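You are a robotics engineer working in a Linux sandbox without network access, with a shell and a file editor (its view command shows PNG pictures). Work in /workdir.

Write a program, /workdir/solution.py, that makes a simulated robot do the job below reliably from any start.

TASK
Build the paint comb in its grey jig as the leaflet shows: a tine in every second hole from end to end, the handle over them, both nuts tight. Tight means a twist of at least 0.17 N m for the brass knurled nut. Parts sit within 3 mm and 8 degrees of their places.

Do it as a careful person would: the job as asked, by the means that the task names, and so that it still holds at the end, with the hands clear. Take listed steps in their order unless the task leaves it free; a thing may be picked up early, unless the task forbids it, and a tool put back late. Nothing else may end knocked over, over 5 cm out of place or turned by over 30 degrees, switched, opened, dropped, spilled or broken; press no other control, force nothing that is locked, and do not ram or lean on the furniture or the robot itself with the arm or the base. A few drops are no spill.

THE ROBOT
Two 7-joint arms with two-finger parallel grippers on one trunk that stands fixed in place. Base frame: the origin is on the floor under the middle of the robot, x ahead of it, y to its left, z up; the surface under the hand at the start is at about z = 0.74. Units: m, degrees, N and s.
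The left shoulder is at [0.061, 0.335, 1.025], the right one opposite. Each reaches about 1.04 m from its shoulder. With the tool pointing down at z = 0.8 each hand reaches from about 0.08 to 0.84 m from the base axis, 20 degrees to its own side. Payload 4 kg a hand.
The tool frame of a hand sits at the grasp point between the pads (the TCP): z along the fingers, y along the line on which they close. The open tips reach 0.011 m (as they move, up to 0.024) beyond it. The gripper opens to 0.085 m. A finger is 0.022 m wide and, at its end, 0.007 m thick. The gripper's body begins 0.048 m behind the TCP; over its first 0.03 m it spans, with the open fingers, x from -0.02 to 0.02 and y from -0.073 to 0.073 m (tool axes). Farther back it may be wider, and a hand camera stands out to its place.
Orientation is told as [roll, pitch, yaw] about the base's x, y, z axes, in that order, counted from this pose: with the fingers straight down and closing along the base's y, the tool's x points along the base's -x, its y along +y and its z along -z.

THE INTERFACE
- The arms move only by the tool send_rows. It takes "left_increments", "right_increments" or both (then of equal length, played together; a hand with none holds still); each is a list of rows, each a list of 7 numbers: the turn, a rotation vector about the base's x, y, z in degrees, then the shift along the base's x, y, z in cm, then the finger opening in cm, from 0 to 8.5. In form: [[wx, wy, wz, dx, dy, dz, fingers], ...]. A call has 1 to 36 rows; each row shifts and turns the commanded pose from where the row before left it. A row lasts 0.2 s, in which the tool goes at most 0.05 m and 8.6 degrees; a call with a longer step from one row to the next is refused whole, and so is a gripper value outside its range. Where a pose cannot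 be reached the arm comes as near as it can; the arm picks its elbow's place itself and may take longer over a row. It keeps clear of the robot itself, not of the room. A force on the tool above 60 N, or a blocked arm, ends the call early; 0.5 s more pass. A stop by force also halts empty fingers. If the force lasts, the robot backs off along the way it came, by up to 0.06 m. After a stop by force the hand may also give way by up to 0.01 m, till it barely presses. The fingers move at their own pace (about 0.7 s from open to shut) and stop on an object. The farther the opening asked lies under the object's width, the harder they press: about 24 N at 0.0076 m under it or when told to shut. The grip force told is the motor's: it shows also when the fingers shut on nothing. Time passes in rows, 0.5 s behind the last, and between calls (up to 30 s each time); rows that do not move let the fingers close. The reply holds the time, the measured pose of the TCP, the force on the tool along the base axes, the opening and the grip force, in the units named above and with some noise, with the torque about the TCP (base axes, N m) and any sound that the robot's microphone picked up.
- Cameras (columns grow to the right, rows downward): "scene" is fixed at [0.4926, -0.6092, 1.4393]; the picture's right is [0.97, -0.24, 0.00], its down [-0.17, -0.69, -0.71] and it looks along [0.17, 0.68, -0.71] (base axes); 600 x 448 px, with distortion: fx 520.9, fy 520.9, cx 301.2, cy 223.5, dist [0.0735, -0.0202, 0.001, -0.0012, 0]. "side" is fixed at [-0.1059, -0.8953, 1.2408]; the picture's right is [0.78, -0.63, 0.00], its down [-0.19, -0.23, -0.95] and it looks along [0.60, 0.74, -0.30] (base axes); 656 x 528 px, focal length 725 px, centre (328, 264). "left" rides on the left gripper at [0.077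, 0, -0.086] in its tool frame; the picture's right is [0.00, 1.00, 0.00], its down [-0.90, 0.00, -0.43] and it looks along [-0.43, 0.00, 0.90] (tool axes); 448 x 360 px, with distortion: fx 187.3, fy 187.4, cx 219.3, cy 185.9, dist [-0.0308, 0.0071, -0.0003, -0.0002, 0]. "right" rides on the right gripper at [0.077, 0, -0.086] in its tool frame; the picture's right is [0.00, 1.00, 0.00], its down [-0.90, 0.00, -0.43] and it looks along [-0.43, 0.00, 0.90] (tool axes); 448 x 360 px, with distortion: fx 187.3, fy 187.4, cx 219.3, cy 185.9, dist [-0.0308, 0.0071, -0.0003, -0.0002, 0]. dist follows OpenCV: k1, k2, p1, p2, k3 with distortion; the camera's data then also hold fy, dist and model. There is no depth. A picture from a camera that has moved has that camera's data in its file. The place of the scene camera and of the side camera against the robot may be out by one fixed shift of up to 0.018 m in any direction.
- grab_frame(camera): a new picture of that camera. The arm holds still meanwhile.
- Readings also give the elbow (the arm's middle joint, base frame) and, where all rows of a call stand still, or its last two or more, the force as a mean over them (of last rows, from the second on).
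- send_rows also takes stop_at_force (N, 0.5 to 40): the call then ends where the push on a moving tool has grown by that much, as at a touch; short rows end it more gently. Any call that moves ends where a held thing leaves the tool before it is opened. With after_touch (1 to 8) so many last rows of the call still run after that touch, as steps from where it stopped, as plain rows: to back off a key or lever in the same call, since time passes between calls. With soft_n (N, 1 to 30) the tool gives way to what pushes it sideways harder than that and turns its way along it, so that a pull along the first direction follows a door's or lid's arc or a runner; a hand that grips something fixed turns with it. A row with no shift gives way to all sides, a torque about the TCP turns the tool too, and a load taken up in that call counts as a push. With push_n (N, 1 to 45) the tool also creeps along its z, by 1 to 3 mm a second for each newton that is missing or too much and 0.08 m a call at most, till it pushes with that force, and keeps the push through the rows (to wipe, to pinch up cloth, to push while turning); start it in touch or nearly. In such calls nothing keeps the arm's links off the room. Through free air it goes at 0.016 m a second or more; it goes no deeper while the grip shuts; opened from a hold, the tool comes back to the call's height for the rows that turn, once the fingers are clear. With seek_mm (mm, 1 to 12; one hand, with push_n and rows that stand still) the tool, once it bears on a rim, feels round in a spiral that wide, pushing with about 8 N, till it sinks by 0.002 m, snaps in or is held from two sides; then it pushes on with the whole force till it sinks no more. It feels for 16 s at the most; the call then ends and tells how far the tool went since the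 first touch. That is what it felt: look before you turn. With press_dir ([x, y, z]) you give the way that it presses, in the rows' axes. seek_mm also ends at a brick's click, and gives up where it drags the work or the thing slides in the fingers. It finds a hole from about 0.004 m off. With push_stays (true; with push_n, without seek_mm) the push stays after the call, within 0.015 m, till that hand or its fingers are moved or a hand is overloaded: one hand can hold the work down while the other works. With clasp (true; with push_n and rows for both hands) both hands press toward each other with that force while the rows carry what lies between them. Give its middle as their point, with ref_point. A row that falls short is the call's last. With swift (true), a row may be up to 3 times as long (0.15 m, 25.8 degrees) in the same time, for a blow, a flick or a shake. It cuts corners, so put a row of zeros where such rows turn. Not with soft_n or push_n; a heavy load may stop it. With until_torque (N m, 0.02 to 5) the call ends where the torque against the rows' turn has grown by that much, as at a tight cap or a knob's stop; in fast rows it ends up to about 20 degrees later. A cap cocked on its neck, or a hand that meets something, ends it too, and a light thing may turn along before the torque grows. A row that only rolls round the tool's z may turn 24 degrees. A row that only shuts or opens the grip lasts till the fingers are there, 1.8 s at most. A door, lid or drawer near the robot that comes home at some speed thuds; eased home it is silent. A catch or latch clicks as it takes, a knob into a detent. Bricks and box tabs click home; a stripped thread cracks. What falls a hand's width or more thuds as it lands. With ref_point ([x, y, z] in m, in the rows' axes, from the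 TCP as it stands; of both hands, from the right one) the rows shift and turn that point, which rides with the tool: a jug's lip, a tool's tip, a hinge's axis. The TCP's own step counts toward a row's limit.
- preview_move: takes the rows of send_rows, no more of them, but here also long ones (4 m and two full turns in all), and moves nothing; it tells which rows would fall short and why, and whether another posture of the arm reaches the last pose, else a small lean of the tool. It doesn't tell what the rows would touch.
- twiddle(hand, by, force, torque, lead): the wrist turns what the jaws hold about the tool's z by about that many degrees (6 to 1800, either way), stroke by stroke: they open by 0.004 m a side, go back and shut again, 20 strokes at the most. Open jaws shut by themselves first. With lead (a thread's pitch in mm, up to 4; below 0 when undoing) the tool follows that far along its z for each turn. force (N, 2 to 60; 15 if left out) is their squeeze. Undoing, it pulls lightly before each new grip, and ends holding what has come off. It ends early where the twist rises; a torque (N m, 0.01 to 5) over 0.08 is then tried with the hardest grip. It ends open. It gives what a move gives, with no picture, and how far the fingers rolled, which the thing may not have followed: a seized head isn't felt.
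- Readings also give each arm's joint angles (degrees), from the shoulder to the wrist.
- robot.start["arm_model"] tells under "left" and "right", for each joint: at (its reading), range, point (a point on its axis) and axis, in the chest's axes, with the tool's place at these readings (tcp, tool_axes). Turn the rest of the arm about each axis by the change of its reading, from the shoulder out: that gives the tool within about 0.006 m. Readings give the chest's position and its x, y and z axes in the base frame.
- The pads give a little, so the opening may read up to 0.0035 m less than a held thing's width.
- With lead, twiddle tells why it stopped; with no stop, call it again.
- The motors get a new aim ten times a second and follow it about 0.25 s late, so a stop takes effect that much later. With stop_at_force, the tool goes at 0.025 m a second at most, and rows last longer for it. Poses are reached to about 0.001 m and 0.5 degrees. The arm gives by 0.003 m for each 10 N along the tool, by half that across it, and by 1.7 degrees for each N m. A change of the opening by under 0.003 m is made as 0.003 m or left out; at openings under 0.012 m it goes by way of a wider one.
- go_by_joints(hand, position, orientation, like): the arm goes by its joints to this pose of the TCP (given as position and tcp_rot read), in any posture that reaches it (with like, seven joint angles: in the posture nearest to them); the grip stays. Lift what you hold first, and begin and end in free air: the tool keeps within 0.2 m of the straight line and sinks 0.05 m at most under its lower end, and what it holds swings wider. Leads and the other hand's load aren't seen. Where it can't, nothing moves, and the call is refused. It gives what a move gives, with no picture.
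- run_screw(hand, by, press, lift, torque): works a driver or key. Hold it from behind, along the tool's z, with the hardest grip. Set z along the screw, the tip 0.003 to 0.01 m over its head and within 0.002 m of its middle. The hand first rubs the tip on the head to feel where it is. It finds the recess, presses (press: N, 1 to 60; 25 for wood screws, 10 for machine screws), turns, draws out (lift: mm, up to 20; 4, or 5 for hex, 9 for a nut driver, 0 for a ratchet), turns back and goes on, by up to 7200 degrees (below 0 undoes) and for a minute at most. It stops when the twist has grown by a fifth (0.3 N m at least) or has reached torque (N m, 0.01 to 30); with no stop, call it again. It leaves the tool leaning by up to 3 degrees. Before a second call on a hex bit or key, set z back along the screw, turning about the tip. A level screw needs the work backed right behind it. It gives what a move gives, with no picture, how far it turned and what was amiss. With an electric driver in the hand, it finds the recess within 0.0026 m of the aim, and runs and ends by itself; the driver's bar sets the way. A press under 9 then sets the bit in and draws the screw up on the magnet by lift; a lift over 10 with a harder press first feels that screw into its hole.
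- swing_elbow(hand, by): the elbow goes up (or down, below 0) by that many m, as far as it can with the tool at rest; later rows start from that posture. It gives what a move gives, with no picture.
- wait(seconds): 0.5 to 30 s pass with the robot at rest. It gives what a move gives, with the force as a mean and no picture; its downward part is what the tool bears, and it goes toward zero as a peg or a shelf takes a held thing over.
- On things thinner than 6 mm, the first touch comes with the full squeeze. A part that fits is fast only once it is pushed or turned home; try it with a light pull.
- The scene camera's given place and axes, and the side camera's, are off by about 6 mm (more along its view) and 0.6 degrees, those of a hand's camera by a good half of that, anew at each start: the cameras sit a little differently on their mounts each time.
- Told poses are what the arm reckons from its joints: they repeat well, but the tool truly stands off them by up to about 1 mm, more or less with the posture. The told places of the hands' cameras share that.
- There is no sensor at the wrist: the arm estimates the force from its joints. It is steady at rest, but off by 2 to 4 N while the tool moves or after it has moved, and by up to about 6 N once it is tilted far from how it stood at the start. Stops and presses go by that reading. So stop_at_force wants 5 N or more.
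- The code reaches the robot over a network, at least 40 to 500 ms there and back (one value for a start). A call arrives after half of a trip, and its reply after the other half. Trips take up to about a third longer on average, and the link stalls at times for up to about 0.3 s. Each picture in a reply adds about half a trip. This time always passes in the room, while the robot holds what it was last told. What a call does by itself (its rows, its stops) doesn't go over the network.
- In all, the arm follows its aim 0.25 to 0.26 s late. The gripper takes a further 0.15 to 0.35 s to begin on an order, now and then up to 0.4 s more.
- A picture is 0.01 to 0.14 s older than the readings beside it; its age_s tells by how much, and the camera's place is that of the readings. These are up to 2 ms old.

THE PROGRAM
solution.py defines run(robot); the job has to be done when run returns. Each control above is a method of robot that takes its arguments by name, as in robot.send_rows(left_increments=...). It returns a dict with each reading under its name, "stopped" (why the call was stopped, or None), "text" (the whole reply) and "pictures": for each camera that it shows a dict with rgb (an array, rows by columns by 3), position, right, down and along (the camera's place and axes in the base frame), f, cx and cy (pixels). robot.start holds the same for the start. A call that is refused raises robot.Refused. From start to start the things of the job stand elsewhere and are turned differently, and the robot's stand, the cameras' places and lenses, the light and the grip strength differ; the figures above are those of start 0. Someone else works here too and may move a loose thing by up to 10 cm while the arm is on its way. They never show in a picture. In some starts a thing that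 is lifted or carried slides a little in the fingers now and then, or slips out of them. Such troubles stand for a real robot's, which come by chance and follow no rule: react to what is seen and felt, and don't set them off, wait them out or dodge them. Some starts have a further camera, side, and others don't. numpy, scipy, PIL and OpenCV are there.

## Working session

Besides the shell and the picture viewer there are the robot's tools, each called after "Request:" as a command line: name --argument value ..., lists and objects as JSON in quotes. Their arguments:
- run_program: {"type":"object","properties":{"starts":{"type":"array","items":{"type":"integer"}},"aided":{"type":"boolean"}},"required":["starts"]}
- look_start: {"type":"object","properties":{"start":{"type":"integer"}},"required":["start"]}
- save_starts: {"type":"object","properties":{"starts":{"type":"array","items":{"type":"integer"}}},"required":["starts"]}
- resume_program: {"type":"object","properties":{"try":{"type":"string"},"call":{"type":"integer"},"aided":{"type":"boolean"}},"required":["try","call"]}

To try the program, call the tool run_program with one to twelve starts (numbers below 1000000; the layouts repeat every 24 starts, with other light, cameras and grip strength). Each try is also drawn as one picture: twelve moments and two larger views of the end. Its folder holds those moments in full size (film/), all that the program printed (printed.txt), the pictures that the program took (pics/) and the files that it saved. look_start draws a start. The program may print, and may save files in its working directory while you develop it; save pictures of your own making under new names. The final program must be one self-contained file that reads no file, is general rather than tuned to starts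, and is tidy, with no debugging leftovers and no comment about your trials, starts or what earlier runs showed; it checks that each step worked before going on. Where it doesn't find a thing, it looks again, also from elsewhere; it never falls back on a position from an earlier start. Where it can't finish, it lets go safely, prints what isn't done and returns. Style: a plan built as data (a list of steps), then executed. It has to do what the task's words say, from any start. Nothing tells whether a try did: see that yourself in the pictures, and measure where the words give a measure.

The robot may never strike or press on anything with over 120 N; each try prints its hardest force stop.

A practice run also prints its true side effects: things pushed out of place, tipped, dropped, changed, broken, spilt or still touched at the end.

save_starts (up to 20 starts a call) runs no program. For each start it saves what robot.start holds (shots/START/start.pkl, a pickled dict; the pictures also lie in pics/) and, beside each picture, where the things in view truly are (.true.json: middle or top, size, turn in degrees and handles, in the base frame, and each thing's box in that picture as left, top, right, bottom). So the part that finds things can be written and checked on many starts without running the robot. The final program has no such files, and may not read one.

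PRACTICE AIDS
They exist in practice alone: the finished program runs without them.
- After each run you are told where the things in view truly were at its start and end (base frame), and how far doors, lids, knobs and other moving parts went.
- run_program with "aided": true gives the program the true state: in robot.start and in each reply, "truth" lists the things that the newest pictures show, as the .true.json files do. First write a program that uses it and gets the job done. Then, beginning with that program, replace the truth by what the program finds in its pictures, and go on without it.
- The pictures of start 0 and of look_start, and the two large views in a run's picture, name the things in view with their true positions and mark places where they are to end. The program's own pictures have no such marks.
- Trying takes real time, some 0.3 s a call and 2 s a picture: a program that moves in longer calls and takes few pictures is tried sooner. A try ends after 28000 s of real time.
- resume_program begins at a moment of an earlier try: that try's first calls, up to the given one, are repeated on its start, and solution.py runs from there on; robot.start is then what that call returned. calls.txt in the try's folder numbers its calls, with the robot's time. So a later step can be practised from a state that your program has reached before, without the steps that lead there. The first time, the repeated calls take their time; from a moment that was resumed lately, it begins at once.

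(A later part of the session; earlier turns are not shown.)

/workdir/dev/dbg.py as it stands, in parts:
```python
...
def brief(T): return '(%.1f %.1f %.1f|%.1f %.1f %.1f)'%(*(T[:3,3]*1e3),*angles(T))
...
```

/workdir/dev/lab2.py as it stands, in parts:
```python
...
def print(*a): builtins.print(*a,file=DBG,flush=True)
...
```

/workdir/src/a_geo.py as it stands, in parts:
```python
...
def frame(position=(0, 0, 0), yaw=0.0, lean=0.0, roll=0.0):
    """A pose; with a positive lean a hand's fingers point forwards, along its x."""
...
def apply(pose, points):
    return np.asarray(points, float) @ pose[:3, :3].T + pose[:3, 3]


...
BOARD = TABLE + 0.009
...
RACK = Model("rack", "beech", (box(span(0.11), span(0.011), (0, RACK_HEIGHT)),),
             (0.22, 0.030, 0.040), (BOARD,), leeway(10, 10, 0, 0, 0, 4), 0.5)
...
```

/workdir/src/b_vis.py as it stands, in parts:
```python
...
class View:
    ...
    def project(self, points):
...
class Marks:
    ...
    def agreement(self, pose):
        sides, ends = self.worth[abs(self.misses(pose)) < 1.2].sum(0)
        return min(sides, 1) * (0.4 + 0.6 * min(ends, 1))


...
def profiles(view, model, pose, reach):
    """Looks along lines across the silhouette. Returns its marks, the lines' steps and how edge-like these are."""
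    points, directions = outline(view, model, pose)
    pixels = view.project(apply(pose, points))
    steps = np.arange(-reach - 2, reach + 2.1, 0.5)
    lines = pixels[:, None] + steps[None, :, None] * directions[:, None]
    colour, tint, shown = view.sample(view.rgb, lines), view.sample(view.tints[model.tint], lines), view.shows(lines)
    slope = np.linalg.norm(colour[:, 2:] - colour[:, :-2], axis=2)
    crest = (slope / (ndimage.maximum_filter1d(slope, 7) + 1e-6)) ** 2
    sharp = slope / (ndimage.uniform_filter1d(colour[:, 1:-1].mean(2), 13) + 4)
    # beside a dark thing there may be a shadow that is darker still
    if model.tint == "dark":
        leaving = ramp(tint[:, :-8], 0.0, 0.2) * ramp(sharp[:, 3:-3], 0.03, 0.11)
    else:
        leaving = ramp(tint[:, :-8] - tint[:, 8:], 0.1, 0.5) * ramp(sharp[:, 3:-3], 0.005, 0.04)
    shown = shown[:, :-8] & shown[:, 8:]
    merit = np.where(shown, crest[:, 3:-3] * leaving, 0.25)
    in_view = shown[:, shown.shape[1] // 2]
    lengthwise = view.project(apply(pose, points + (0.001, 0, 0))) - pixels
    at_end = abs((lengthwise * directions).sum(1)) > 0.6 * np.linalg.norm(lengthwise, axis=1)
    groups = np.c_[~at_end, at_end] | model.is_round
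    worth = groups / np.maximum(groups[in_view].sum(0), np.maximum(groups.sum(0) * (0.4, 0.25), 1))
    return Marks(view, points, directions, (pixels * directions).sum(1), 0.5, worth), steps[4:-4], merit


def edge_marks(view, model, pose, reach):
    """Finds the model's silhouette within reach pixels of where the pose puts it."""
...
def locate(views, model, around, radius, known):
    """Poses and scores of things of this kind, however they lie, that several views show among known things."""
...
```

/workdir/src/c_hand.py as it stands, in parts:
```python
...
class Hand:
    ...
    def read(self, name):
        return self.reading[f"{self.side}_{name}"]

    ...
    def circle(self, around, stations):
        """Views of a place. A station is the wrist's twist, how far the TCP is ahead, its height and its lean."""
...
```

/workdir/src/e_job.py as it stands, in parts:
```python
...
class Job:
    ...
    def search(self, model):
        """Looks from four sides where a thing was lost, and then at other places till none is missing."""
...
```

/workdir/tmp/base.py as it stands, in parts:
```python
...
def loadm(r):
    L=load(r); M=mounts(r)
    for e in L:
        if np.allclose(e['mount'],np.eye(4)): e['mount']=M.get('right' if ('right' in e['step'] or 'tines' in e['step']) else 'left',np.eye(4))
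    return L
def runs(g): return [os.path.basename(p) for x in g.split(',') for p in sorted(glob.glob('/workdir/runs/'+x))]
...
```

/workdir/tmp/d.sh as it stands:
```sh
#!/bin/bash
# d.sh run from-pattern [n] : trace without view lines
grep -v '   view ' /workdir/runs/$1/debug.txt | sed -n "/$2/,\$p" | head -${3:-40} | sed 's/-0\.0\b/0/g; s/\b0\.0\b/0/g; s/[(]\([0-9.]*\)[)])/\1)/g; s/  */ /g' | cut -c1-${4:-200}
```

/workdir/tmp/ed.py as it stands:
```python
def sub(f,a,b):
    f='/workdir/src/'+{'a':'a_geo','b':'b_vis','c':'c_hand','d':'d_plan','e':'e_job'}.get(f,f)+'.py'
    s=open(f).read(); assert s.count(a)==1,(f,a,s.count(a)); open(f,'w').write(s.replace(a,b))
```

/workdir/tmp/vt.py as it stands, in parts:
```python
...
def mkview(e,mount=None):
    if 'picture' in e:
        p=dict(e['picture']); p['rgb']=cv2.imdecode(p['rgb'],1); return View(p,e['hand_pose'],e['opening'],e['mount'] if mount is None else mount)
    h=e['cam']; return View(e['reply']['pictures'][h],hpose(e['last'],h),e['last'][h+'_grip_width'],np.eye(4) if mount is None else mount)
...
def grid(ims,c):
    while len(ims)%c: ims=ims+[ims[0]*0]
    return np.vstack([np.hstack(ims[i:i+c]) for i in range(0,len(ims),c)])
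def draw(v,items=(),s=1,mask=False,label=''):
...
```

View /workdir/runs/021_start4/film.png

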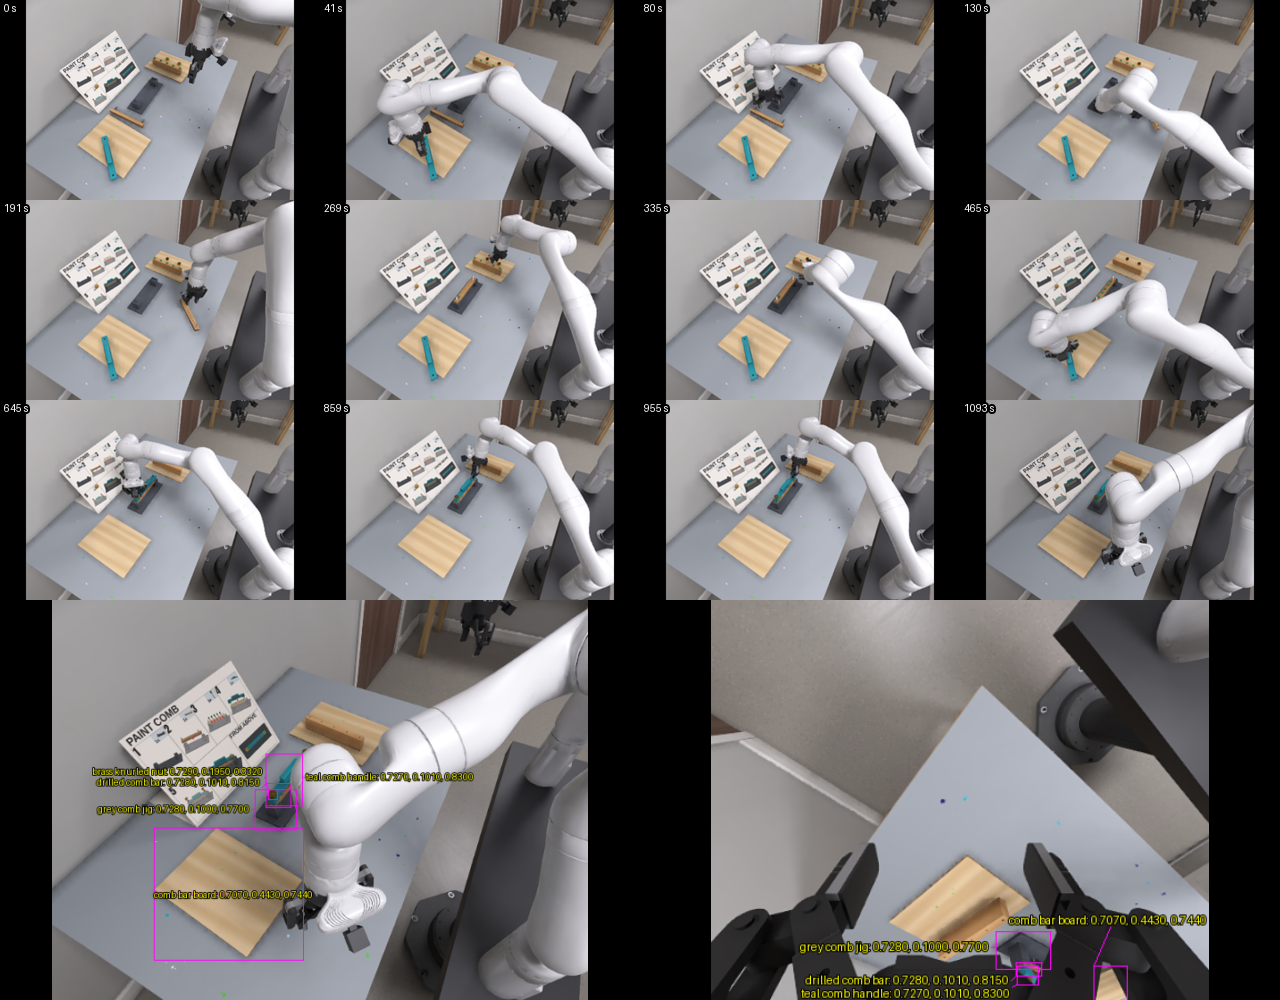

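```bash
cd /workdir && grep -hE "STEP|SETBACK|plan |stock|mount|sits|sunk|screw|preview|rest " runs/021_start4/debug.txt | cut -c1-220 | sed 's/-0\.0\b/0/g'
```

```text
   0.0 #0 STEP 0 look over the tines and nuts
  19.6 #11 mount right (1.6 0.8 0.9|-0.2 -0.4 0.2) 0.15 20 tine (721.7 -179.6 799.0|0.0 0.0 0.0)
  19.6 #11 stock rack [] 
  19.6 #11 stock tine [(622.2 -172.7 799.0|0.0 0.0 0.0), (771.4 -183.2 799.0|0.0 0.0 0.0), (672.2 -176.2 799.0|0.0 0.0 0.0), (721.7 -179.6 799.0|0.0 0.0 0.0), (821.0 -186.8 799.0|0.0 0.0 0.0)] 
  19.6 #11 stock nut [(765.3 -273.1 749.0|0.0 0.0 0.0), (665.4 -266.1 749.0|0.0 0.0 0.0)] 
  19.6 #11 STEP 1 look over the bar and handle
  44.9 #22 mount left (1.7 -1.8 -1.0|-0.1 -0.3 0.0) 0.22 4 handle (682.5 516.4 749.0|140.6 0.0 0.0)
  44.9 #22 stock handle [(682.4 516.5 748.8|140.6 -0.1 0.0)] 
  44.9 #22 stock bar [] vague
  44.9 #22 STEP 2 find the jig
  66.5 #28 STEP 3 lay the bar in the jig
  84.1 #36 stock rack [] 
  84.1 #36 stock bar [(736.5 304.6 754.5|179.6 -0.1 -90.3)] vague
 103.0 #44 stock rack [] 
 103.0 #44 stock bar [(736.6 304.7 754.2|179.5 0 -89.8)] 
 103.0 #44 plan bar (736.6 304.7 754.2|179.5 0 -89.8)  inf None
 103.0 #45 preview left (446.9 112.4 772.3|135.0 0.0 50.0) every row is in reach
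 103.0 #45 plan bar (736.6 304.7 754.2|179.5 0 -89.8) relay 66.2 (left, (736.5 296.8 777.9|179.5 0.0 0.2), (0, 0, 0.008))
 127.0 #54 rest (437.6 103.1 750.8|135.0 0.0 -40.0) (447.3 112.1 772.3|134.9 0.1 50.0)
 134.1 #58 SETBACK lay the bar in the jig the bar has to be gripped anew
 151.3 #66 stock rack [] 
 151.3 #66 stock bar [(443.4 107.0 739.9|134.6 0 0.0)] 
 151.3 #66 plan bar (443.4 107.0 739.9|134.6 0 0.0)  7.1 (left, (443.4 107.0 768.0|134.6 0.0 0.0), (0, 0, 0.008))
 167.5 #74 SETBACK lay the bar in the jig the bar slipped out of the fingers
 184.2 #82 stock rack [] 
 184.2 #82 stock bar [(437.1 102.1 739.9|135.7 0.0 0.0)] 
 184.2 #82 plan bar (437.1 102.1 739.9|135.7 0.0 0.0)  4.3 (left, (437.1 102.1 768.1|135.7 0.0 0.0), (0, 0, 0.008))
 214.1 #98 sunk bar 0.6
 232.7 #107 sits bar (0.2 0.2 0.1|0 0.1 0.0) 0.91
 232.7 #107 STEP 4 put a tine into hole 1
 232.7 #107 plan tine (721.7 -179.6 799.0|0.0 0.0 0.0)  34.6 (left, (719.1 -177.0 827.8|135.0 -25.0 0.0), (0, 0, 0.0055))
 257.0 #120 sunk tine -1.8
 262.1 #125 sits tine (-0.1 0.0 0.0|0.0 0.0 0.0) 1.0
 262.1 #125 STEP 5 put a tine into hole 3
 262.1 #125 plan tine (672.2 -176.2 799.0|0.0 0.0 0.0)  25.3 (left, (669.9 -174.8 827.8|150.0 -20.0 0.0), (0, 0, 0.0055))
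 277.5 #133 SETBACK put a tine into hole 3 the tine slipped out of the fingers
 294.1 #141 stock rack [] vague
 294.1 #141 stock tine [(622.2 -172.7 799.0|0.0 0.0 0.0), (771.4 -183.2 799.0|0.0 0.0 0.0), (657.0 -65.3 746.3|-57.5 84.5 0.0), (821.0 -186.8 799.0|0.0 0.0 0.0)] vague
 309.4 #149 stock rack [(719.8 -180.2 749.0|176.1 0.0 0.0)] vague
 309.4 #149 stock tine [(771.4 -183.2 799.0|0.0 0.0 0.0), (622.2 -173.0 799.0|0.0 0.0 0.0), (656.9 -65.6 746.3|-57.5 84.5 0.0), (821.0 -186.8 799.0|0.0 0.0 0.0)] 
 309.4 #150 preview left (712.6 118.4 834.2|44.8 49.5 0) every row is in reach
 315.7 #152 preview right (706.2 134.0 834.2|-0.2 49.5 0) every row is in reach
 315.7 #153 preview left (717.6 115.4 835.8|59.8 44.5 0) every row is in reach
 315.7 #154 preview left (649.5 -54.0 769.1|122.5 -40.0 0.0) every row is in reach
 315.7 #155 preview left (718.0 116.2 837.3|59.8 39.5 0) every row is in reach
 315.7 #156 preview left (718.5 117.2 838.7|59.8 34.5 0) every row is in reach
 315.7 #157 preview left (719.2 118.2 839.9|59.8 29.5 0) every row is in reach
 315.7 #158 preview left (719.9 119.5 840.9|59.8 24.5 0) every row is in reach
 315.7 #159 preview left (720.7 120.8 841.7|59.8 19.5 0) every row is in reach
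 315.7 #159 plan tine (656.9 -65.6 746.3|-57.5 84.5 0.0)  69.5 (left, (649.5 -54.0 769.1|122.5 -40.0 0.0), (0, 0, 0.0055))
 348.2 #173 sunk tine 0.2
 353.6 #178 sits tine (0.4 -0.1 0.0|0 0.0 0.0) 1.0
 353.6 #178 STEP 6 put a tine into hole 5
 353.6 #178 plan tine (771.4 -183.2 799.0|0.0 0.0 0.0)  29.2 (right, (768.8 -183.9 827.8|-165.0 -20.0 0.0), (0, 0, 0.0055))
 388.2 #195 sunk tine -0.6
 393.5 #200 sits tine (-0.9 0.6 0.0|0.0 0.0 0.0) 0.86
 393.5 #200 STEP 7 put a tine into hole 7
 393.5 #200 plan tine (622.2 -173.0 799.0|0.0 0.0 0.0)  18.7 (right, (619.9 -173.6 827.5|-165.0 -15.0 0.0), (0, 0, 0.0055))
 419.1 #214 sunk tine 0.5
 424.2 #219 sits tine (-0.1 0.5 0.0|0.0 0.0 0.0) 0.86
 424.2 #219 STEP 8 put a tine into hole 9
 424.2 #219 plan tine (821.0 -186.8 799.0|0.0 0.0 0.0)  22.2 (right, (818.7 -187.4 827.5|-165.0 -15.0 0.0), (0, 0, 0.0055))
 448.1 #232 sunk tine -0.8
 453.4 #237 sits tine (-0.8 0.5 0.0|0.0 0.0 0.0) 0.93
 453.4 #237 STEP 9 set the handle over the tines
 453.4 #237 plan handle (682.4 516.5 748.8|140.6 -0.1 0.0)  18.8 (left, (679.9 518.5 798.0|140.6 -10.0 0.0), (0, 0, 0.0316))
 493.5 #259 sunk handle 0.8
 511.9 #268 sits handle (1.6 1.3 0.2|-0.1 0 0) 0.96
 511.9 #268 STEP 10 set the first nut on its stud
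 511.9 #268 plan nut (665.4 -266.1 749.0|0.0 0.0 0.0)  40.7 (left, (662.1 -262.7 777.6|135.0 -30.0 0.0), (0, 0, 0.0055))
 525.9 #276 SETBACK set the first nut on its stud the nut slipped out of the fingers
 548.4 #285 stock rack [(719.9 -179.9 749.0|175.4 0.0 0.0)] vague
 548.4 #285 stock nut [(764.9 -272.9 749.0|0.0 0.0 0.0), (665.4 -264.9 749.0|0.0 0.0 0.0)] 
 548.4 #285 plan nut (665.4 -264.9 749.0|0.0 0.0 0.0)  40.4 (right, (660.8 -266.1 777.6|-165.0 -30.0 0.0), (0, 0, 0.0055))
 583.0 #300 sunk nut -2.9
 599.0 #309 sits nut (-0.4 -1.5 -0.2|0 0.0 0.0) 0.87
 599.0 #309 STEP 11 tighten the first nut
 599.0 #309 screw left 0 280
 784.8 #364 sits nut (-1.2 0.8 0.3|0.0 0.0 0.0) 0.85
 784.8 #364 STEP 12 set the second nut on its stud
 784.8 #364 plan nut (764.9 -272.9 749.0|0.0 0.0 0.0)  17.3 (right, (762.0 -273.6 776.9|-165.0 -10.0 0.0), (0, 0, 0.0055))
 815.2 #379 sunk nut -0.2
 830.4 #388 sits nut (-0.6 1.1 -0.2|0 0.0 0.0) 0.81
 830.4 #388 STEP 13 tighten the second nut
 830.4 #388 screw left -16 120
1088.1 #484 sits nut (-0.8 -0.5 0.4|0.0 0.0 0.0) 0.68
```

```bash
cd /workdir && tmp/d.sh 021_start0 'STEP 10' 75 230; grep -h "twist\|twiddl" runs/021_start*/debug.txt | cut -c1-420
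```

```text
 284.6 #176 STEP 10 set the first nut on its stud
 284.6 #176 plan nut (680.6 -244.6 749.0|0 0 0) 17.2 (right, (677.7 -245.4 776.9|-165.0 -10.0 0), (0, 0, 0.0055))
 289.2 #177 l 18 (408.7 479.8 1021.0|161.8 0.3 0.1) e[-1.3 -0.2 1.0 -0.2 0.3 0.1] F [0.09, -0.15, -0.5] Tz -0.05 w 0.0853 0.1 j7 49.8 
 292.4 #178 r 13 (662.0 -249.1 870.2|-164.9 -10.2 0.1) e[0 0.9 1.2 0.1 -0.2 0.1] F [1.19, 0.55, 0.18] Tz 0.12 w 0.0376 0.1 j7 -2.0 
 292.4 #179 sighted nut (680.5 -244.9 749.0|-165.0 0 0) 0.93 off (0.2 0.3 0|0 0 0)
 294.0 #180 r 4 (671.2 -246.2 811.9|-164.9 -10.2 0.1) e[-0.8 0.8 0.9 0.1 -0.2 0.1] F [1.17, 1.16, -1.16] Tz 0.22 w 0.0376 0 j7 -2.8 
 295.2 #181 r 3 (672.1 -247.3 811.9|-164.9 -10.2 0.1) e[0.1 -0.3 0.9 0.1 -0.2 0.1] F [0.67, 1.19, -0.75] Tz 0.01 w 0.0376 0.1 j7 -2.7 
 297.6 #182 r 9 (678.9 -246.5 779.1|-165.0 -10.3 0) e[0.9 -0.5 2.1 0 -0.3 0] F [3.2, -0.5, 2.5] Tz 0.12 w 0.0376 0.1 j7 -4.0 6 
 297.6 #183 sighted nut (680.4 -244.7 749.0|-165.0 0 0) 0.98 off (0.1 -0.3 0|0 0 0)
 298.9 #184 r 3 (678.6 -246.3 779.0|-165.0 -10.2 -0.1) e[1.6 -1.3 2.0 0 -0.2 -0.1] F [3.75, -2.16, 3.29] Tz 0.14 w 0.0372 0 j7 -3.9 
 300.1 #185 r 3 (677.8 -246.0 778.9|-165.2 -10.4 -0.2) e[0.8 -1.0 1.9 -0.2 -0.4 -0.2] F [5.6, -3.13, 5.15] Tz 0.01 w 0.0372 0 j7 -4.0 
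 301.3 #186 r 3 (677.8 -245.8 778.7|-165.3 -10.5 -0.4) e[0.8 -0.8 1.7 -0.3 -0.5 -0.4] F [5.34, -4.5, 7.64] Tz 0.04 w 0.0372 0 j7 -4.0 
 302.7 #187 r 1 (675.4 -241.2 778.9|-165.3 -10.4 -0.5) e[-2.6 4.8 -0.1 -0.3 -0.4 -0.5] F [3.4, -1.93, 8.64] Tz 0.1 w 0.024 23.0 j7 -4.4 
 303.9 #188 r 3 (674.1 -243.4 808.9|-165.2 -10.2 0) e[-3.9 2.6 -5.1 -0.2 -0.2 0] F [-0.7, -0.3, -1.4] Tz 0.03 w 0.024 22.3 j7 -4.0 
 307.8 #189 r 16 (620.5 143.3 878.2|-135.0 -10.9 0.2) e[-3.5 2.3 -4.8 0 -0.4 0.2] F [0.45, 0.02, -0.53] Tz 0.12 w 0.024 22.6 j7 -2.3 
 307.8 #190 held nut (0 0.3 4.7|0 0 0) 0.67 abs (0.7 0.3 -25.5|0 10.4 0)
 307.8 #190 work (631.6 48.8 792.0|-88.9 0 0) 0.79 0.22 (0.8 4.7 0|1.0 0 0)
 310.6 #191 r 10 (577.0 50.4 950.1|179.9 -0.3 0.2) e[0 0.4 0.1 -0.1 -0.3 0.2] F [0.94, -0.41, 0.64] Tz 0.07 w 0.024 22.4 j7 -41.5 
 310.6 #192 held nut (0.7 0 4.0|0 0 0) 0.72 abs (1.5 0 -26.0|0 10.4 0)
 310.6 #192 work (628.8 50.3 792.0|-90.1 0 0) 0.86 1.0 (-0.8 1.8 0|1.9 0 0)
 310.6 #192 work (628.8 50.3 792.0|-90.0 0 0) 0.89 1.0 (-0.7 1.8 0|-0.1 0 0)
 310.6 #192 work (628.8 50.4 792.0|-90.1 0 0) 0.88 1.0 (0 0 0|0 0 0)
 314.1 #193 r 9 (625.8 142.7 882.8|-134.9 -10.7 -0.1) e[-0.2 0.7 -0.2 0.1 -0.2 -0.1] F [-0.11, 0.25, 0.09] Tz 0.28 w 0.024 22.1 j7 -0.8 
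 314.1 #194 held nut (0 0 4.8|0 0 0) 0.85 abs (0.6 0 -25.3|0 10.4 0)
 314.1 #194 work (632.2 47.9 792.0|-89.0 0 0) 0.8 0.17 (2.4 3.4 0|1.1 0 0)
 315.5 #195 r 3 (630.3 141.1 876.1|-134.4 -10.7 -0.1) e[0.3 0.1 0.1 0.1 -0.2 -0.1] F [-0.38, -0.22, 0.41] Tz 0.25 w 0.024 22.6 j7 0.2 
 315.5 #195 aim nut 0 off (-0.5 0.2 13.3|0.2 -0.3 -0.1)
 317.9 #196 r 10 (630.4 141.5 868.8|-134.4 -10.7 -0.1) e[0.4 0.5 11.8 0.1 -0.2 -0.1] F [0.1, 0.3, 1.0] Tz 0 w 0.024 22.6 j7 0.1 8 ["stopped in row 9 (right hand): the force on the tool changed by as much as was asked; the commande
 319.5 #197 r 6 (630.5 141.5 868.8|-134.4 -10.7 -0.1) e[0.5 0.5 11.8 0.1 -0.2 -0.1] F [-0.2, 0.1, 1.5] Tz 0.05 w 0.024 22.4 j7 0.1 8 ["stopped in row 5 (right hand): the force on the tool changed by as much as was asked; the comma
 324.9 #198 r 4 (627.5 144.1 861.7|-134.4 -10.6 0.4) e[-2.5 3.1 -7.3 0.1 -0.1 0.4] F [-0.35, -0.5, 7.06] Tz 0.08 w 0.024 22.4 j7 -0.7 [the right tool went since the first touch: [-0.0034, 0.0024, -0.007], stopped in row 4 (right h
 324.9 #198 sunk nut -1.2
 326.5 #199 r 1 (627.3 143.7 862.8|-134.5 -10.7 0.2) e[0.3 -0.3 -0.2 0 -0.2 -0.3] F [0.9, 0.9, -1.2] Tz -0.02 w 0.024 22.5 j7 -0.6 
 328.1 #200 r 1 (627.6 144.0 863.0|-134.5 -10.7 0.2) e[0.6 0 0 0 -0.2 -0.3] F [1.11, 1.03, 0.23] Tz 0.03 w 0.0324 0.1 j7 -0.6 
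 329.1 #201 r 2 (627.6 144.2 893.3|-134.5 -10.7 0.2) e[0.6 0.2 0.3 0 -0.2 -0.3] F [0.5, -0.6, -0.2] Tz 0.17 w 0.0324 0 j7 0.2 
 331.1 #202 r 3 (633.3 144.8 899.3|-134.6 -10.9 -0.5) e[0.3 0.8 -0.7 -0.1 -0.4 -0.5] F [-0.16, -0.26, 0] Tz 0.12 w 0.0324 0.1 j7 1.2 
 331.1 #203 work (634.5 50.0 792.0|-89.4 0 0) 0.67 0 (-0.2 1.1 0|0.1 0 0)
 333.5 #204 r 8 (564.6 146.3 889.9|-95.0 -0.3 -0.3) e[0.6 0.3 -0.1 0 -0.3 -0.3] F [2.0, 0.04, -0.1] Tz 0.01 w 0.0853 0.1 j7 36.3 
 339.0 #206 r 24 (628.6 69.0 889.9|85.2 -0.3 -0.4) e[1.6 0 -0.1 0.2 -0.3 -0.4] F [0.24, 0.28, -0.64] Tz 0.01 w 0.0853 0.1 j7 -130.1 
 339.0 #207 sits nut (-0.5 -5.2 -0.1|0 0 0) 0.9
 339.0 #207 SETBACK set the first nut on its stud the nut is not seen in its seat
 343.6 #208 r 18 (408.9 -479.1 1019.6|37.5 0.5 0.2) e[-1.1 0.9 -0.4 0 0.5 0.2] F [0.53, -0.62, 0.68] Tz 0.05 w 0.0853 0.1 j7 -114.1 
 347.9 #209 l 19 (565.4 109.1 890.1|26.2 -0.2 0.3) e[-0.6 -0.9 0.1 -0.3 -0.2 0.3] F [0.16, -0.44, 0.55] Tz -0.01 w 0.0853 0 j7 127.1 
 351.3 #211 l 13 (665.5 75.8 889.9|116.2 -0.2 0.2) e[-0.5 -1.2 -0.1 -0.3 -0.2 0.2] F [-0.01, -0.48, -0.55] Tz 0.04 w 0.0853 0.1 j7 47.0 
 354.7 #213 l 13 (699.9 175.5 889.8|-153.6 -0.1 0.3) e[-0.1 -1.5 -0.2 -0.1 -0.1 0.3] F [-0.89, -1.21, -0.18] Tz 0.17 w 0.0853 0.1 j7 -27.1 
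 358.0 #215 l 13 (598.1 210.1 890.6|-63.6 -0.2 0.3) e[-0.9 -0.9 0.6 -0.1 -0.2 0.3] F [-0.63, -0.26, -1.3] Tz -0.07 w 0.0853 0.1 j7 -100.3 
 358.0 #216 locate rack [((839.8 71.7 749.0|96.6 0 0), 0.01), ((635.0 3.1 749.0|-90.0 0 0), 0.24), ((651.2 25.1 749.0|90.6 0 0), 0.12)]
 358.0 #216 stock rack [] 
 358.0 #216 locate nut [((627.8 144.4 832.7|0 0 0), 0.9), ((834.0 225.2 822.3|-172.0 88.5 -114.6), 0.17), ((823.2 247.5 774.7|-89.6 87.9 -0.6), 0.21), ((796.5 234.5 859.0|-91.4 81.7 14.2), 0.08), ((647.6 97.3 875.1|0 0 0), 0.17)]
 358.0 #216 stock nut [(627.8 144.4 832.7|0 0 0), (569.9 -277.3 749.0|0 0 0)] 
 358.0 #216 plan nut (627.8 144.4 832.7|0 0 0) 2.3 (left, (627.8 144.4 859.1|165.0 0 0), (0, 0, 0.0055))
 365.1 #217 l 20 (626.9 142.5 904.5|164.8 -0.2 0) e[-1.1 -1.5 0.5 -0.2 -0.2 0] F [0.49, -0.18, -0.53] Tz 0.18 w 0.0376 0.2 j7 8.3 
 365.1 #218 sighted nut (627.7 143.6 832.7|165.0 0 0) 0.88 off (0 0.8 0|0 0 0)
 366.5 #219 l 3 (627.3 142.4 894.5|164.8 -0.1 0) e[-0.7 -1.6 0.5 -0.2 -0.1 0] F [-0.28, -0.43, -1.02] Tz 0.1 w 0.0376 0 j7 8.4 
 367.7 #220 l 3 (627.1 144.8 894.3|164.8 -0.2 0) e[-0.9 0.8 0.3 -0.2 -0.2 0] F [-0.26, -1.27, -1.01] Tz 0.06 w 0.0376 0 j7 8.6 
 368.9 #221 l 3 (627.7 143.6 894.1|164.8 -0.1 0) e[-0.3 -0.4 0.1 -0.2 -0.1 0] F [-0.31, -1.13, -0.59] Tz 0.05 w 0.0376 0.2 j7 8.5 
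 371.3 #222 l 9 (627.6 143.8 858.8|164.8 -0.1 0) e[-0.4 -0.2 -0.2 -0.2 -0.1 0] F [-0.1, -1.2, 0.2] Tz 0.18 w 0.0376 0.1 j7 9.1 6 
 371.3 #223 sighted nut (627.7 143.7 832.7|165.0 0 0) 0.85 off (0 -0.1 0|0 0 0)
 372.7 #224 l 1 (627.6 143.9 859.2|164.8 -0.1 0) e[-0.4 -0.1 0.2 -0.2 -0.1 0] F [-0.2, -1.17, 0.35] Tz 0.21 w 0.024 21.4 j7 9.1 
 373.9 #225 l 3 (628.1 144.0 893.8|164.8 -0.1 -0.2) e[0.1 0 -0.2 -0.2 -0.1 -0.2] F [0, -0.8, -4.0] Tz -0.07 w 0.0244 21.4 j7 8.2 
 375.1 #226 l 3 (632.9 143.5 879.5|165.2 -0.2 0.4) e[-0.1 -0.5 0.5 -0.3 -0.2 0.4] F [0.35, -0.09, -1.62] Tz -0.16 w 0.0244 21.7 j7 8.4 
 375.1 #227 held nut (0 0.5 -0.3|0 0 0) 0.91 abs (-0.1 0.5 -26.8|0 0.1 0)
 375.1 #227 work (628.0 49.0 792.0|-88.8 0 0) 0.48 0.36 (0.9 -6.5 0|0.6 0 0)
 376.6 #228 l 3 (631.3 143.8 871.8|164.2 -0.3 0.4) e[0.3 -0.2 -0.2 -0.3 -0.3 0.4] F [0.36, 0.3, -1.15] Tz 0.33 w 0.024 21.2 j7 9.5 
 376.6 #228 aim nut 0 off (0 0.4 12.3|-0.3 -0.2 0.4)
 379.1 #229 l 10 (630.5 143.9 861.4|164.2 -0.4 0.1) e[-0.5 -0.1 8.4 -0.3 -0.4 0.1] F [-1.2, -0.2, 0.9] Tz 0.15 w 0.024 20.9 j7 9.4 8 ["stopped in row 10 (left hand): the force on the tool changed by as much as was asked; the comma
 380.6 #230 l 5 (631.5 144.1 861.7|164.7 -0.2 0.2) e[0.5 0.1 8.7 0.2 -0.2 0.2] F [-0.8, 0, 0.4] Tz 0.04 w 0.024 21.3 j7 9.0 8 ["stopped in row 5 (left hand): the force on the tool changed by as much as was asked; the commanded pos
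 380.6 #230 sunk nut 2.2
 381.4 #231 l 1 (631.0 144.0 861.9|164.7 0.4 0.2) e[0 0 -1.1 0.2 0.4 0.2] F [0.1, -0.2, -1.7] Tz -0.06 w 0.024 20.8 j7 8.8 
 382.9 #232 l 1 (631.1 144.0 861.9|164.6 0.4 0.2) e[0.1 0 -1.1 0.1 0.4 0.2] F [0.11, -0.22, -0.79] Tz -0.06 w 0.0316 0 j7 8.8 
 383.9 #233 l 2 (631.2 144.2 892.6|164.6 0.3 0.2) e[0.2 0.2 -0.4 0.1 0.3 0.2] F [-0.3, -0.5, -1.7] Tz -0.2 w 0.0316 0 j7 8.1 
 385.1 #234 l 3 (631.9 143.8 899.3|164.6 0.4 0.2) e[-0.1 -0.2 -0.7 0.1 0.4 0.2] F [0.05, 0.23, -1.01] Tz -0.21 w 0.0316 0 j7 7.9 
 385.1 #235 work (627.7 49.5 792.0|-89.9 0 0) 0.63 0.82 (0.5 -3.0 0|0.6 0 0)
 389.8 #236 l 19 (593.6 210.7 888.8|-63.3 0.3 0.1) e[-0.4 -0.3 -1.2 0.2 0.3 0.1] F [0.69, -0.77, -0.16] Tz 0.09 w 0.0853 0.1 j7 -100.5 
 395.4 #238 l 24 (659.9 76.8 888.4|116.5 0.4 0.2) e[-1.1 0.8 -1.6 0 0.4 0.2] F [-0.17, -0.2, -0.38] Tz 0.13 w 0.0853 0.3 j7 45.0 
 395.4 #239 sits nut (0.3 0.2 -0.3|0 0 0) 0.92
 521.4 #281    l 0 (628.5 143.5 852.0|157.1 0.2 0.0) e[0.5 -0.5 -1.0 -19.4 0.2 0.0] F [0.01, -0.2, -1.65] Tz -0.11 w 0.0376 0.1 j7 27.6  [fingers rolled: 18.0, strokes: 2, stopped: the twist at the wrist rose to the torque asked for]
 735.8 #370    r 0 (627.8 -42.9 853.2|-154.9 0.1 0.0) e[-0.2 0.1 0.2 -16.9 0.1 0.0] F [0.23, -0.21, 0.36] Tz 0.07 w 0.0376 0.1 j7 -23.9  [fingers rolled: 2.0, strokes: 2, stopped: the twist at the wrist rose to the torque asked for]
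 772.3 #357    l 0 (729.9 193.4 853.4|157.6 -0.3 -0.3) e[0.9 1.4 0.4 -25.4 -0.3 -0.3] F [-1.91, 1.37, 0.6] Tz 0.03 w 0.0377 0.1 j7 26.2  [fingers rolled: 18.0, strokes: 2, stopped: the twist at the wrist rose to the torque asked for]
1076.3 #477    l 0 (725.4 5.5 856.7|140.5 -13.8 -7.1) e[-0.6 0.5 1.7 -28.0 2.2 -7.1] F [-0.6, 0.59, 2.05] Tz -0.06 w 0.0367 0.0 j7 25.7  [fingers rolled: 17.0, strokes: 2, stopped: the twist at the wrist rose to the torque asked for]
```

```bash
cd /workdir && grep -h "locate rack" runs/021_start*/debug.txt | cut -c1-260 | head -20; grep -n "view\|work\|held nut" runs/021_start0/debug.txt | sed -n '/#190/,/#203/p' | head -20; cat tmp/sv.py; cat tmp/lv.py
```

```text
  17.0 #11 locate rack [((624.9 -190.5 749.0|175.7 0.0 0.0), (0.28))]
 239.8 #149 locate rack []
 358.0 #216 locate rack [((839.8 71.7 749.0|96.6 0.0 0.0), (0.01)), ((635.0 3.1 749.0|-90.0 0.0 0.0), (0.24)), ((651.2 25.1 749.0|90.6 0.0 0.0), (0.12))]
 563.6 #306 locate rack [((624.3 -191.0 749.0|175.1 0.0 0.0), (0.48)), ((542.8 -184.0 749.0|174.9 0.0 0.0), (0.23))]
  19.6 #11 locate rack [((720.0 -178.9 749.0|175.9 0.0 0.0), (0.26))]
  84.1 #36 locate rack [((733.8 298.1 749.0|179.4 0.0 0.0), (0.23)), ((689.6 298.5 749.0|179.6 0.0 0.0), (0.15)), ((716.7 350.8 749.0|155.5 0.0 0.0), (0.02))]
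 103.0 #44 locate rack []
 151.3 #66 locate rack [((439.0 102.1 749.0|135.0 0.0 0.0), (0.13))]
 184.2 #82 locate rack [((441.9 107.5 749.0|136.0 0.0 0.0), (0.16))]
 294.1 #141 locate rack [((719.8 -180.4 749.0|175.2 0.0 0.0), (0.44))]
 309.4 #149 locate rack [((719.8 -180.2 749.0|176.1 0.0 0.0), (0.55)), ((685.9 -91.6 749.0|-173.9 0.0 0.0), (0.0))]
 548.4 #285 locate rack [((719.9 -179.9 749.0|175.4 0.0 0.0), (0.56)), ((688.7 -232.7 749.0|174.9 0.0 0.0), (0.0))]
299: 307.8 #190    view 52
300: 307.8 #190 held nut (-0.0 0.3 4.7|-0.0 -0.0 -0.0) 0.67 abs (0.7 0.3 -25.5|-0.0 10.4 0.0)
301: 307.8 #190 work (631.6 48.8 792.0|-88.9 0.0 0.0) 0.79 0.22 (0.8 4.7 0.0|1.0 0.0 0.0)
303: 310.6 #192    view 53
304: 310.6 #192 held nut (0.7 -0.0 4.0|0.0 0.0 -0.0) 0.72 abs (1.5 -0.0 -26.0|0.0 10.4 -0.0)
305: 310.6 #192 work (628.8 50.3 792.0|-90.1 0.0 0.0) 0.86 1.0 (-0.8 1.8 0.0|1.9 0.0 0.0)
306: 310.6 #192 work (628.8 50.3 792.0|-90.0 0.0 0.0) 0.89 1.0 (-0.7 1.8 0.0|-0.1 0.0 0.0)
307: 310.6 #192 work (628.8 50.4 792.0|-90.1 0.0 0.0) 0.88 1.0 (-0.0 0.0 0.0|0.0 0.0 0.0)
309: 314.1 #194    view 54
310: 314.1 #194 held nut (-0.0 -0.0 4.8|0.0 -0.0 -0.0) 0.85 abs (0.6 -0.0 -25.3|0.0 10.4 -0.0)
311: 314.1 #194 work (632.2 47.9 792.0|-89.0 0.0 0.0) 0.8 0.17 (2.4 3.4 0.0|1.1 0.0 0.0)
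322: 331.1 #203    view 55
# sv.py cols scale run:views ...   (views: a,b,c or a-b)
exec(open('/workdir/tmp/vt.py').read())
ims=[]
for a in sys.argv[3:]:
    r,vs=a.split(':'); L=load(r); idx=[]
    for p in vs.split(','):
        idx+=list(range(int(p.split('-')[0]),int(p.split('-')[1])+1)) if '-' in p[1:] else [int(p)]
    for i in idx:
        if i<len(L): e=L[i]; ims.append(draw(mkview(e),[it for it in e['items'] if float(it[2][:4])>.3],float(sys.argv[2]),label=f"{r[-7:]} v{i} t{e['t']:.0f}"))
cv2.imwrite('/workdir/tmp/a.png',grid(ims,int(sys.argv[1])))
# lv.py model run:views [radius] [cx,cy]: draw locate() on these views
import sys
A=sys.argv[:]
exec(open('/workdir/tmp/base.py').read())
m=MODELS[A[1]]; ims=[]
def trace(*a): print(*a)
for a in A[2].split('+'):
    r,vs=a.split(':'); L=loadm(r); lo,hi=map(int,vs.split('-')); E=L[lo:hi+1]; V=[mkview(e) for e in E]
    known=[(JIG,tpose(JIG,t)) for t in truth_at(L,'jig')[:1]]
    around=frame(np.mean([e['hand_pose'][:3,3] for e in E],0)); 
    for v in V: v.items=[]
    locate(V,m,around,.24,known); print([(t['centre'],t['yaw'],t['tilt']) for t in truth_at(E,m.name)])
    ims+=[draw(v,V[0].items[:len(V[0].items)],1,label=a) for v in V]
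cv2.imwrite('/workdir/tmp/a.png',grid(ims,4))
```

```bash
cd /workdir && python tmp/sv.py 3 1.2 021_start0:1-4,52,54 && cat tmp/vt.py tmp/base.py
```

```text
import sys,glob,pickle,time
exec(''.join(open(f).read() for f in sorted(glob.glob('/workdir/src/[a-z]_*.py'))))
def trace(*a): pass
def brief(T): return '(%.1f %.1f %.1f|%.1f %.1f %.1f)'%(*(T[:3,3]*1e3),*angles(T))
def remember_view(*a): return []
MODELS={m.name:m for m in list(globals().values()) if isinstance(m,Model)}
np.set_printoptions(precision=2,suppress=True,linewidth=190)
def hpose(st,h): r=st[h+'_tcp_rot']; return frame(st[h+'_position'],r[2],-r[1],r[0])
def mkview(e,mount=None):
    if 'picture' in e:
        p=dict(e['picture']); p['rgb']=cv2.imdecode(p['rgb'],1); return View(p,e['hand_pose'],e['opening'],e['mount'] if mount is None else mount)
    h=e['cam']; return View(e['reply']['pictures'][h],hpose(e['last'],h),e['last'][h+'_grip_width'],np.eye(4) if mount is None else mount)
def load(r): return [e for e in pickle.load(open(f'/workdir/runs/{r}/log.pkl','rb')) if 'picture' in e or e['cam'] in('left','right')]
def grid(ims,c):
    while len(ims)%c: ims=ims+[ims[0]*0]
    return np.vstack([np.hstack(ims[i:i+c]) for i in range(0,len(ims),c)])
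def draw(v,items=(),s=1,mask=False,label=''):
    im=cv2.resize(np.clip(v.rgb[:,:,::-1],0,255).astype(np.uint8),None,fx=s,fy=s,interpolation=cv2.INTER_CUBIC).copy()
    if mask:
        o=cv2.resize(v.open,None,fx=s,fy=s,interpolation=cv2.INTER_NEAREST); im[cv2.morphologyEx(o,cv2.MORPH_GRADIENT,np.ones((2,2)))>0]=(255,0,255)
    for m,T,*t in items:
        m=MODELS.get(m,m); P,_=outline(v,m,T)
        for q in (v.project(apply(T,np.vstack([P,np.reshape(m.holes,(-1,3))])))+.5)*s-.5: cv2.circle(im,tuple(np.round(q).astype(int).tolist()),0,(0,0,255),-1)
        if t: cv2.putText(im,t[0],tuple((v.project(T[:3,3])*s+6).astype(int).tolist()),0,.4,(255,0,0),1)
    cv2.putText(im,label,(4,16),0,.55,(0,0,255),1)
    return im
def truths(e,n): return [t for t in e['reply'].get('truth',[]) if t['name'].endswith(n)]
exec(open('/workdir/tmp/vt.py').read())
import os,re; from multiprocessing import Pool
cv2.setNumThreads(1)
NAME={'jig':'grey comb jig','bar':'drilled comb bar','handle':'teal comb handle','tine':'green-headed tine','nut':'brass knurled nut'}
def tpose(m,t): return frame((*t['centre'][:2],t['foot_top_z'][0]+(SHAFT if m is TINE else 0)),t['yaw'])
def mounts(r):
    M={}
    for sd,v in re.findall(r' mount (\w+) \((.*?)\)',open(f'/workdir/runs/{r}/debug.txt').read()):
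        v=[float(x) for x in v.replace('|',' ').split()]; M[sd]=frame(np.array(v[:3])/1e3,*v[3:])
    return M
def loadm(r):
    L=load(r); M=mounts(r)
    for e in L:
        if np.allclose(e['mount'],np.eye(4)): e['mount']=M.get('right' if ('right' in e['step'] or 'tines' in e['step']) else 'left',np.eye(4))
    return L
def runs(g): return [os.path.basename(p) for x in g.split(',') for p in sorted(glob.glob('/workdir/runs/'+x))]
def truth_at(E,n): 
    T={}
    for e in E:
        for t in e['truth'] or []:
            if t['name']==NAME[n]: T[tuple(np.round(np.array(t['centre'])/.008))]=t
    return list(T.values())
def centre(m,p): return apply(p,(0,0,{'tine':-.0185,'nut':.0055,'bar':.0235,'handle':.0222}[m.name]))
```

View /workdir/tmp/a.png

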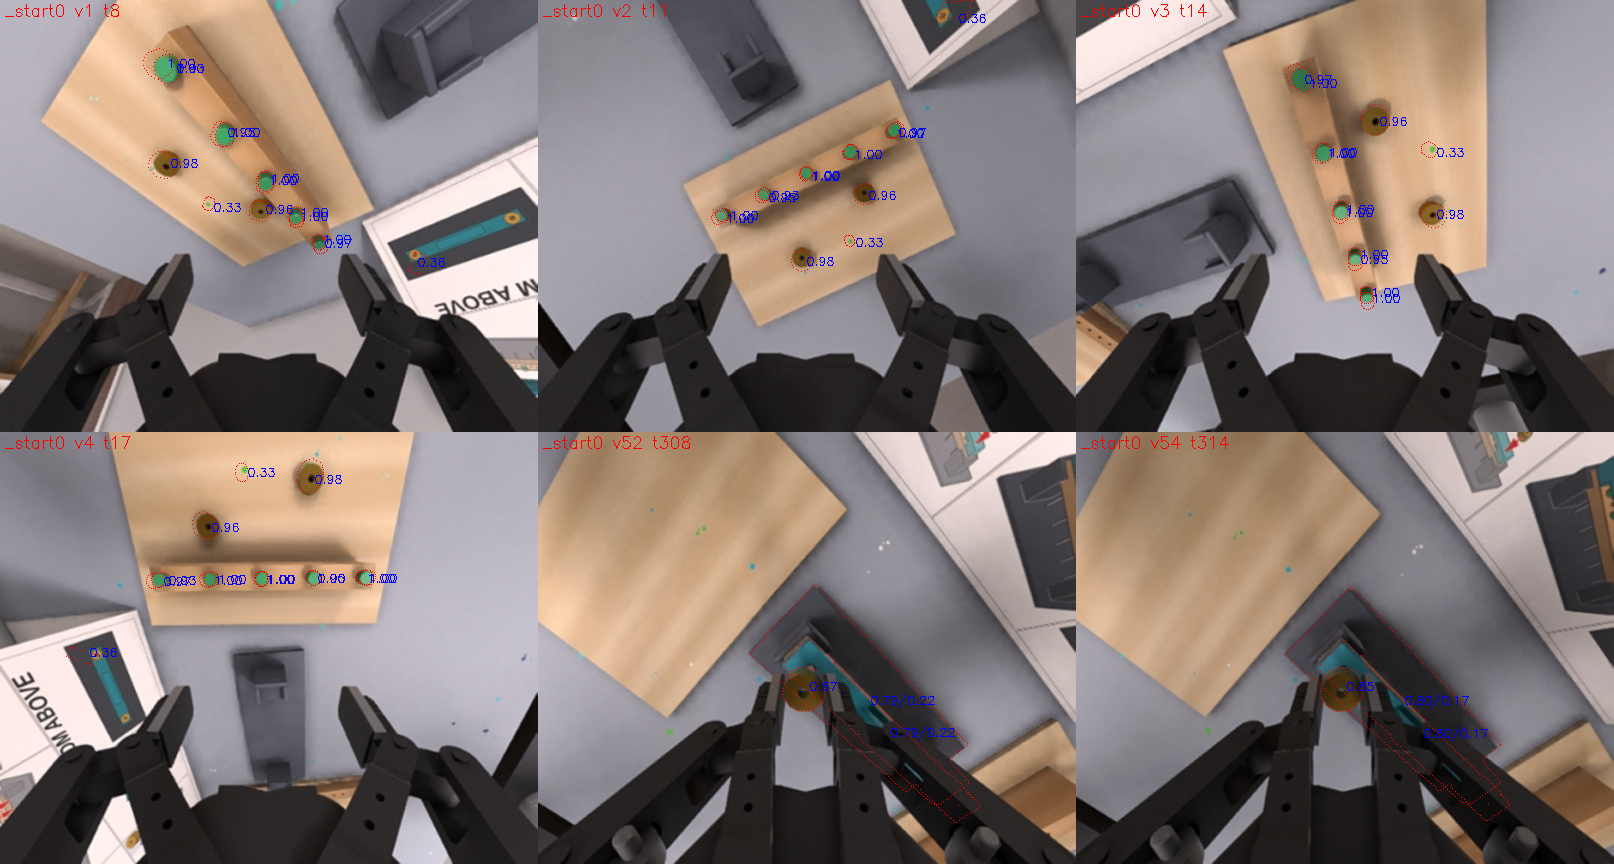

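```bash
cd /workdir && cat tmp/ed.py && cat > tmp/rk.py <<'EOF'
# rack fits in all 4-view groups of logged runs
import sys
A=sys.argv[:]
exec(open('/workdir/tmp/base.py').read())
def groups(r):
    L=loadm(r); txt=open(f'/workdir/runs/{r}/debug.txt').read().splitlines(); last=None; out=[]
    for l in txt:
        m=re.search(r'   view (\d+)',l)
        if m: last=int(m.group(1))
        if 'locate rack' in l: out.append(L[last-3:last+1])
    return L,out
def job(r):
    L,G=groups(r); out=[]
    for E in G:
        V=[mkview(e) for e in E]
        around=frame(np.mean([e['hand_pose'][:3,3] for e in E],0))
        out.append((r,round(E[0]['t']),[(brief(p),round(float(q),2)) for p,q in locate(V,RACK,around,.22,[])]))
    return out
with Pool(2) as p:
    for o in p.map(job,runs(A[1])):
        for x in o: print(*x)
EOF
python - <<'EOF'
exec(open('/workdir/tmp/ed.py').read())
sub('b','''    # beside a dark thing there may be a shadow that is darker still
    if model.tint == "dark":''','''    # the jig's shadow may be darker than the jig, and the rack's board has the rack's colour
    if model.name in ("jig", "rack"):''')
EOF
python tmp/rk.py '021_*'
```

```text
def sub(f,a,b):
    f='/workdir/src/'+{'a':'a_geo','b':'b_vis','c':'c_hand','d':'d_plan','e':'e_job'}.get(f,f)+'.py'
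    s=open(f).read(); assert s.count(a)==1,(f,a,s.count(a)); open(f,'w').write(s.replace(a,b))
021_start0 8 [('(625.1 -190.5 749.0|175.6 0.0 0.0)', 0.42)]
021_start0 230 [('(632.6 149.0 749.0|-115.1 0.0 0.0)', 0.01)]
021_start0 348 [('(834.6 63.2 749.0|99.6 0.0 0.0)', 0.01), ('(646.1 35.5 749.0|-89.9 0.0 0.0)', 0.1)]
021_start0 554 [('(624.0 -191.4 749.0|175.3 0.0 0.0)', 0.52), ('(568.5 -187.1 749.0|175.3 0.0 0.0)', 0.25)]
021_start4 8 [('(723.4 -179.0 749.0|175.7 0.0 0.0)', 0.31)]
021_start4 72 [('(733.7 298.1 749.0|179.4 0.0 0.0)', 0.25), ('(718.4 354.2 749.0|151.9 0.0 0.0)', 0.03)]
021_start4 91 [('(736.2 296.9 749.0|179.5 0.0 0.0)', 0.24), ('(767.1 273.5 749.0|-155.7 0.0 0.0)', 0.03), ('(772.0 330.8 749.0|152.7 0.0 0.0)', 0.03)]
021_start4 139 [('(443.8 107.3 749.0|134.5 0.0 0.0)', 0.26)]
021_start4 172 [('(436.6 101.9 749.0|135.6 0.0 0.0)', 0.29)]
021_start4 282 [('(691.6 -178.7 749.0|174.8 0.0 0.0)', 0.28), ('(735.4 53.5 749.0|89.6 0.0 0.0)', 0.14), ('(722.4 -42.5 749.0|90.5 0.0 0.0)', 0.06)]
021_start4 298 [('(719.8 -180.5 749.0|176.2 0.0 0.0)', 0.52), ('(737.0 57.5 749.0|-90.2 0.0 0.0)', 0.08)]
021_start4 536 [('(719.7 -180.2 749.0|175.4 0.0 0.0)', 0.48)]
```

```bash
cd /workdir && cat > tmp/rk2.py <<'EOF'
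exec(open('/workdir/tmp/base.py').read())
ims=[]
for r,lo,p in (('021_start0',1,frame((.6265,-.191,BOARD),175.6)),('021_start4',1,frame((.7217,-.1796,BOARD),175.9))):
    L=loadm(r); V=[mkview(e) for e in L[lo:lo+4]]
    for v in V:
        m=edge_marks(v,RACK,p,1.5); print(m.agreement(p),len(m.points))
        im=draw(v,[(RACK,p)],1)
        for q in v.project(apply(p,m.points)): cv2.circle(im,tuple(np.round(q).astype(int).tolist()),1,(255,0,0),-1)
        ims.append(im)
    if r.endswith('0'): ims+=[cv2.cvtColor((v.tints['beech']*255).astype(np.uint8),8) for v in V]
cv2.imwrite('tmp/a.png',grid(ims,4))
EOF
python tmp/rk2.py
```

```text
0.24412121212121216 134
0.4107142857142847 127
0.33374233128834313 153
0.3337931034482764 141
0.1183625730994152 88
0.30921985815602876 114
0.308032128514056 144
0.28000000000000025 123
```

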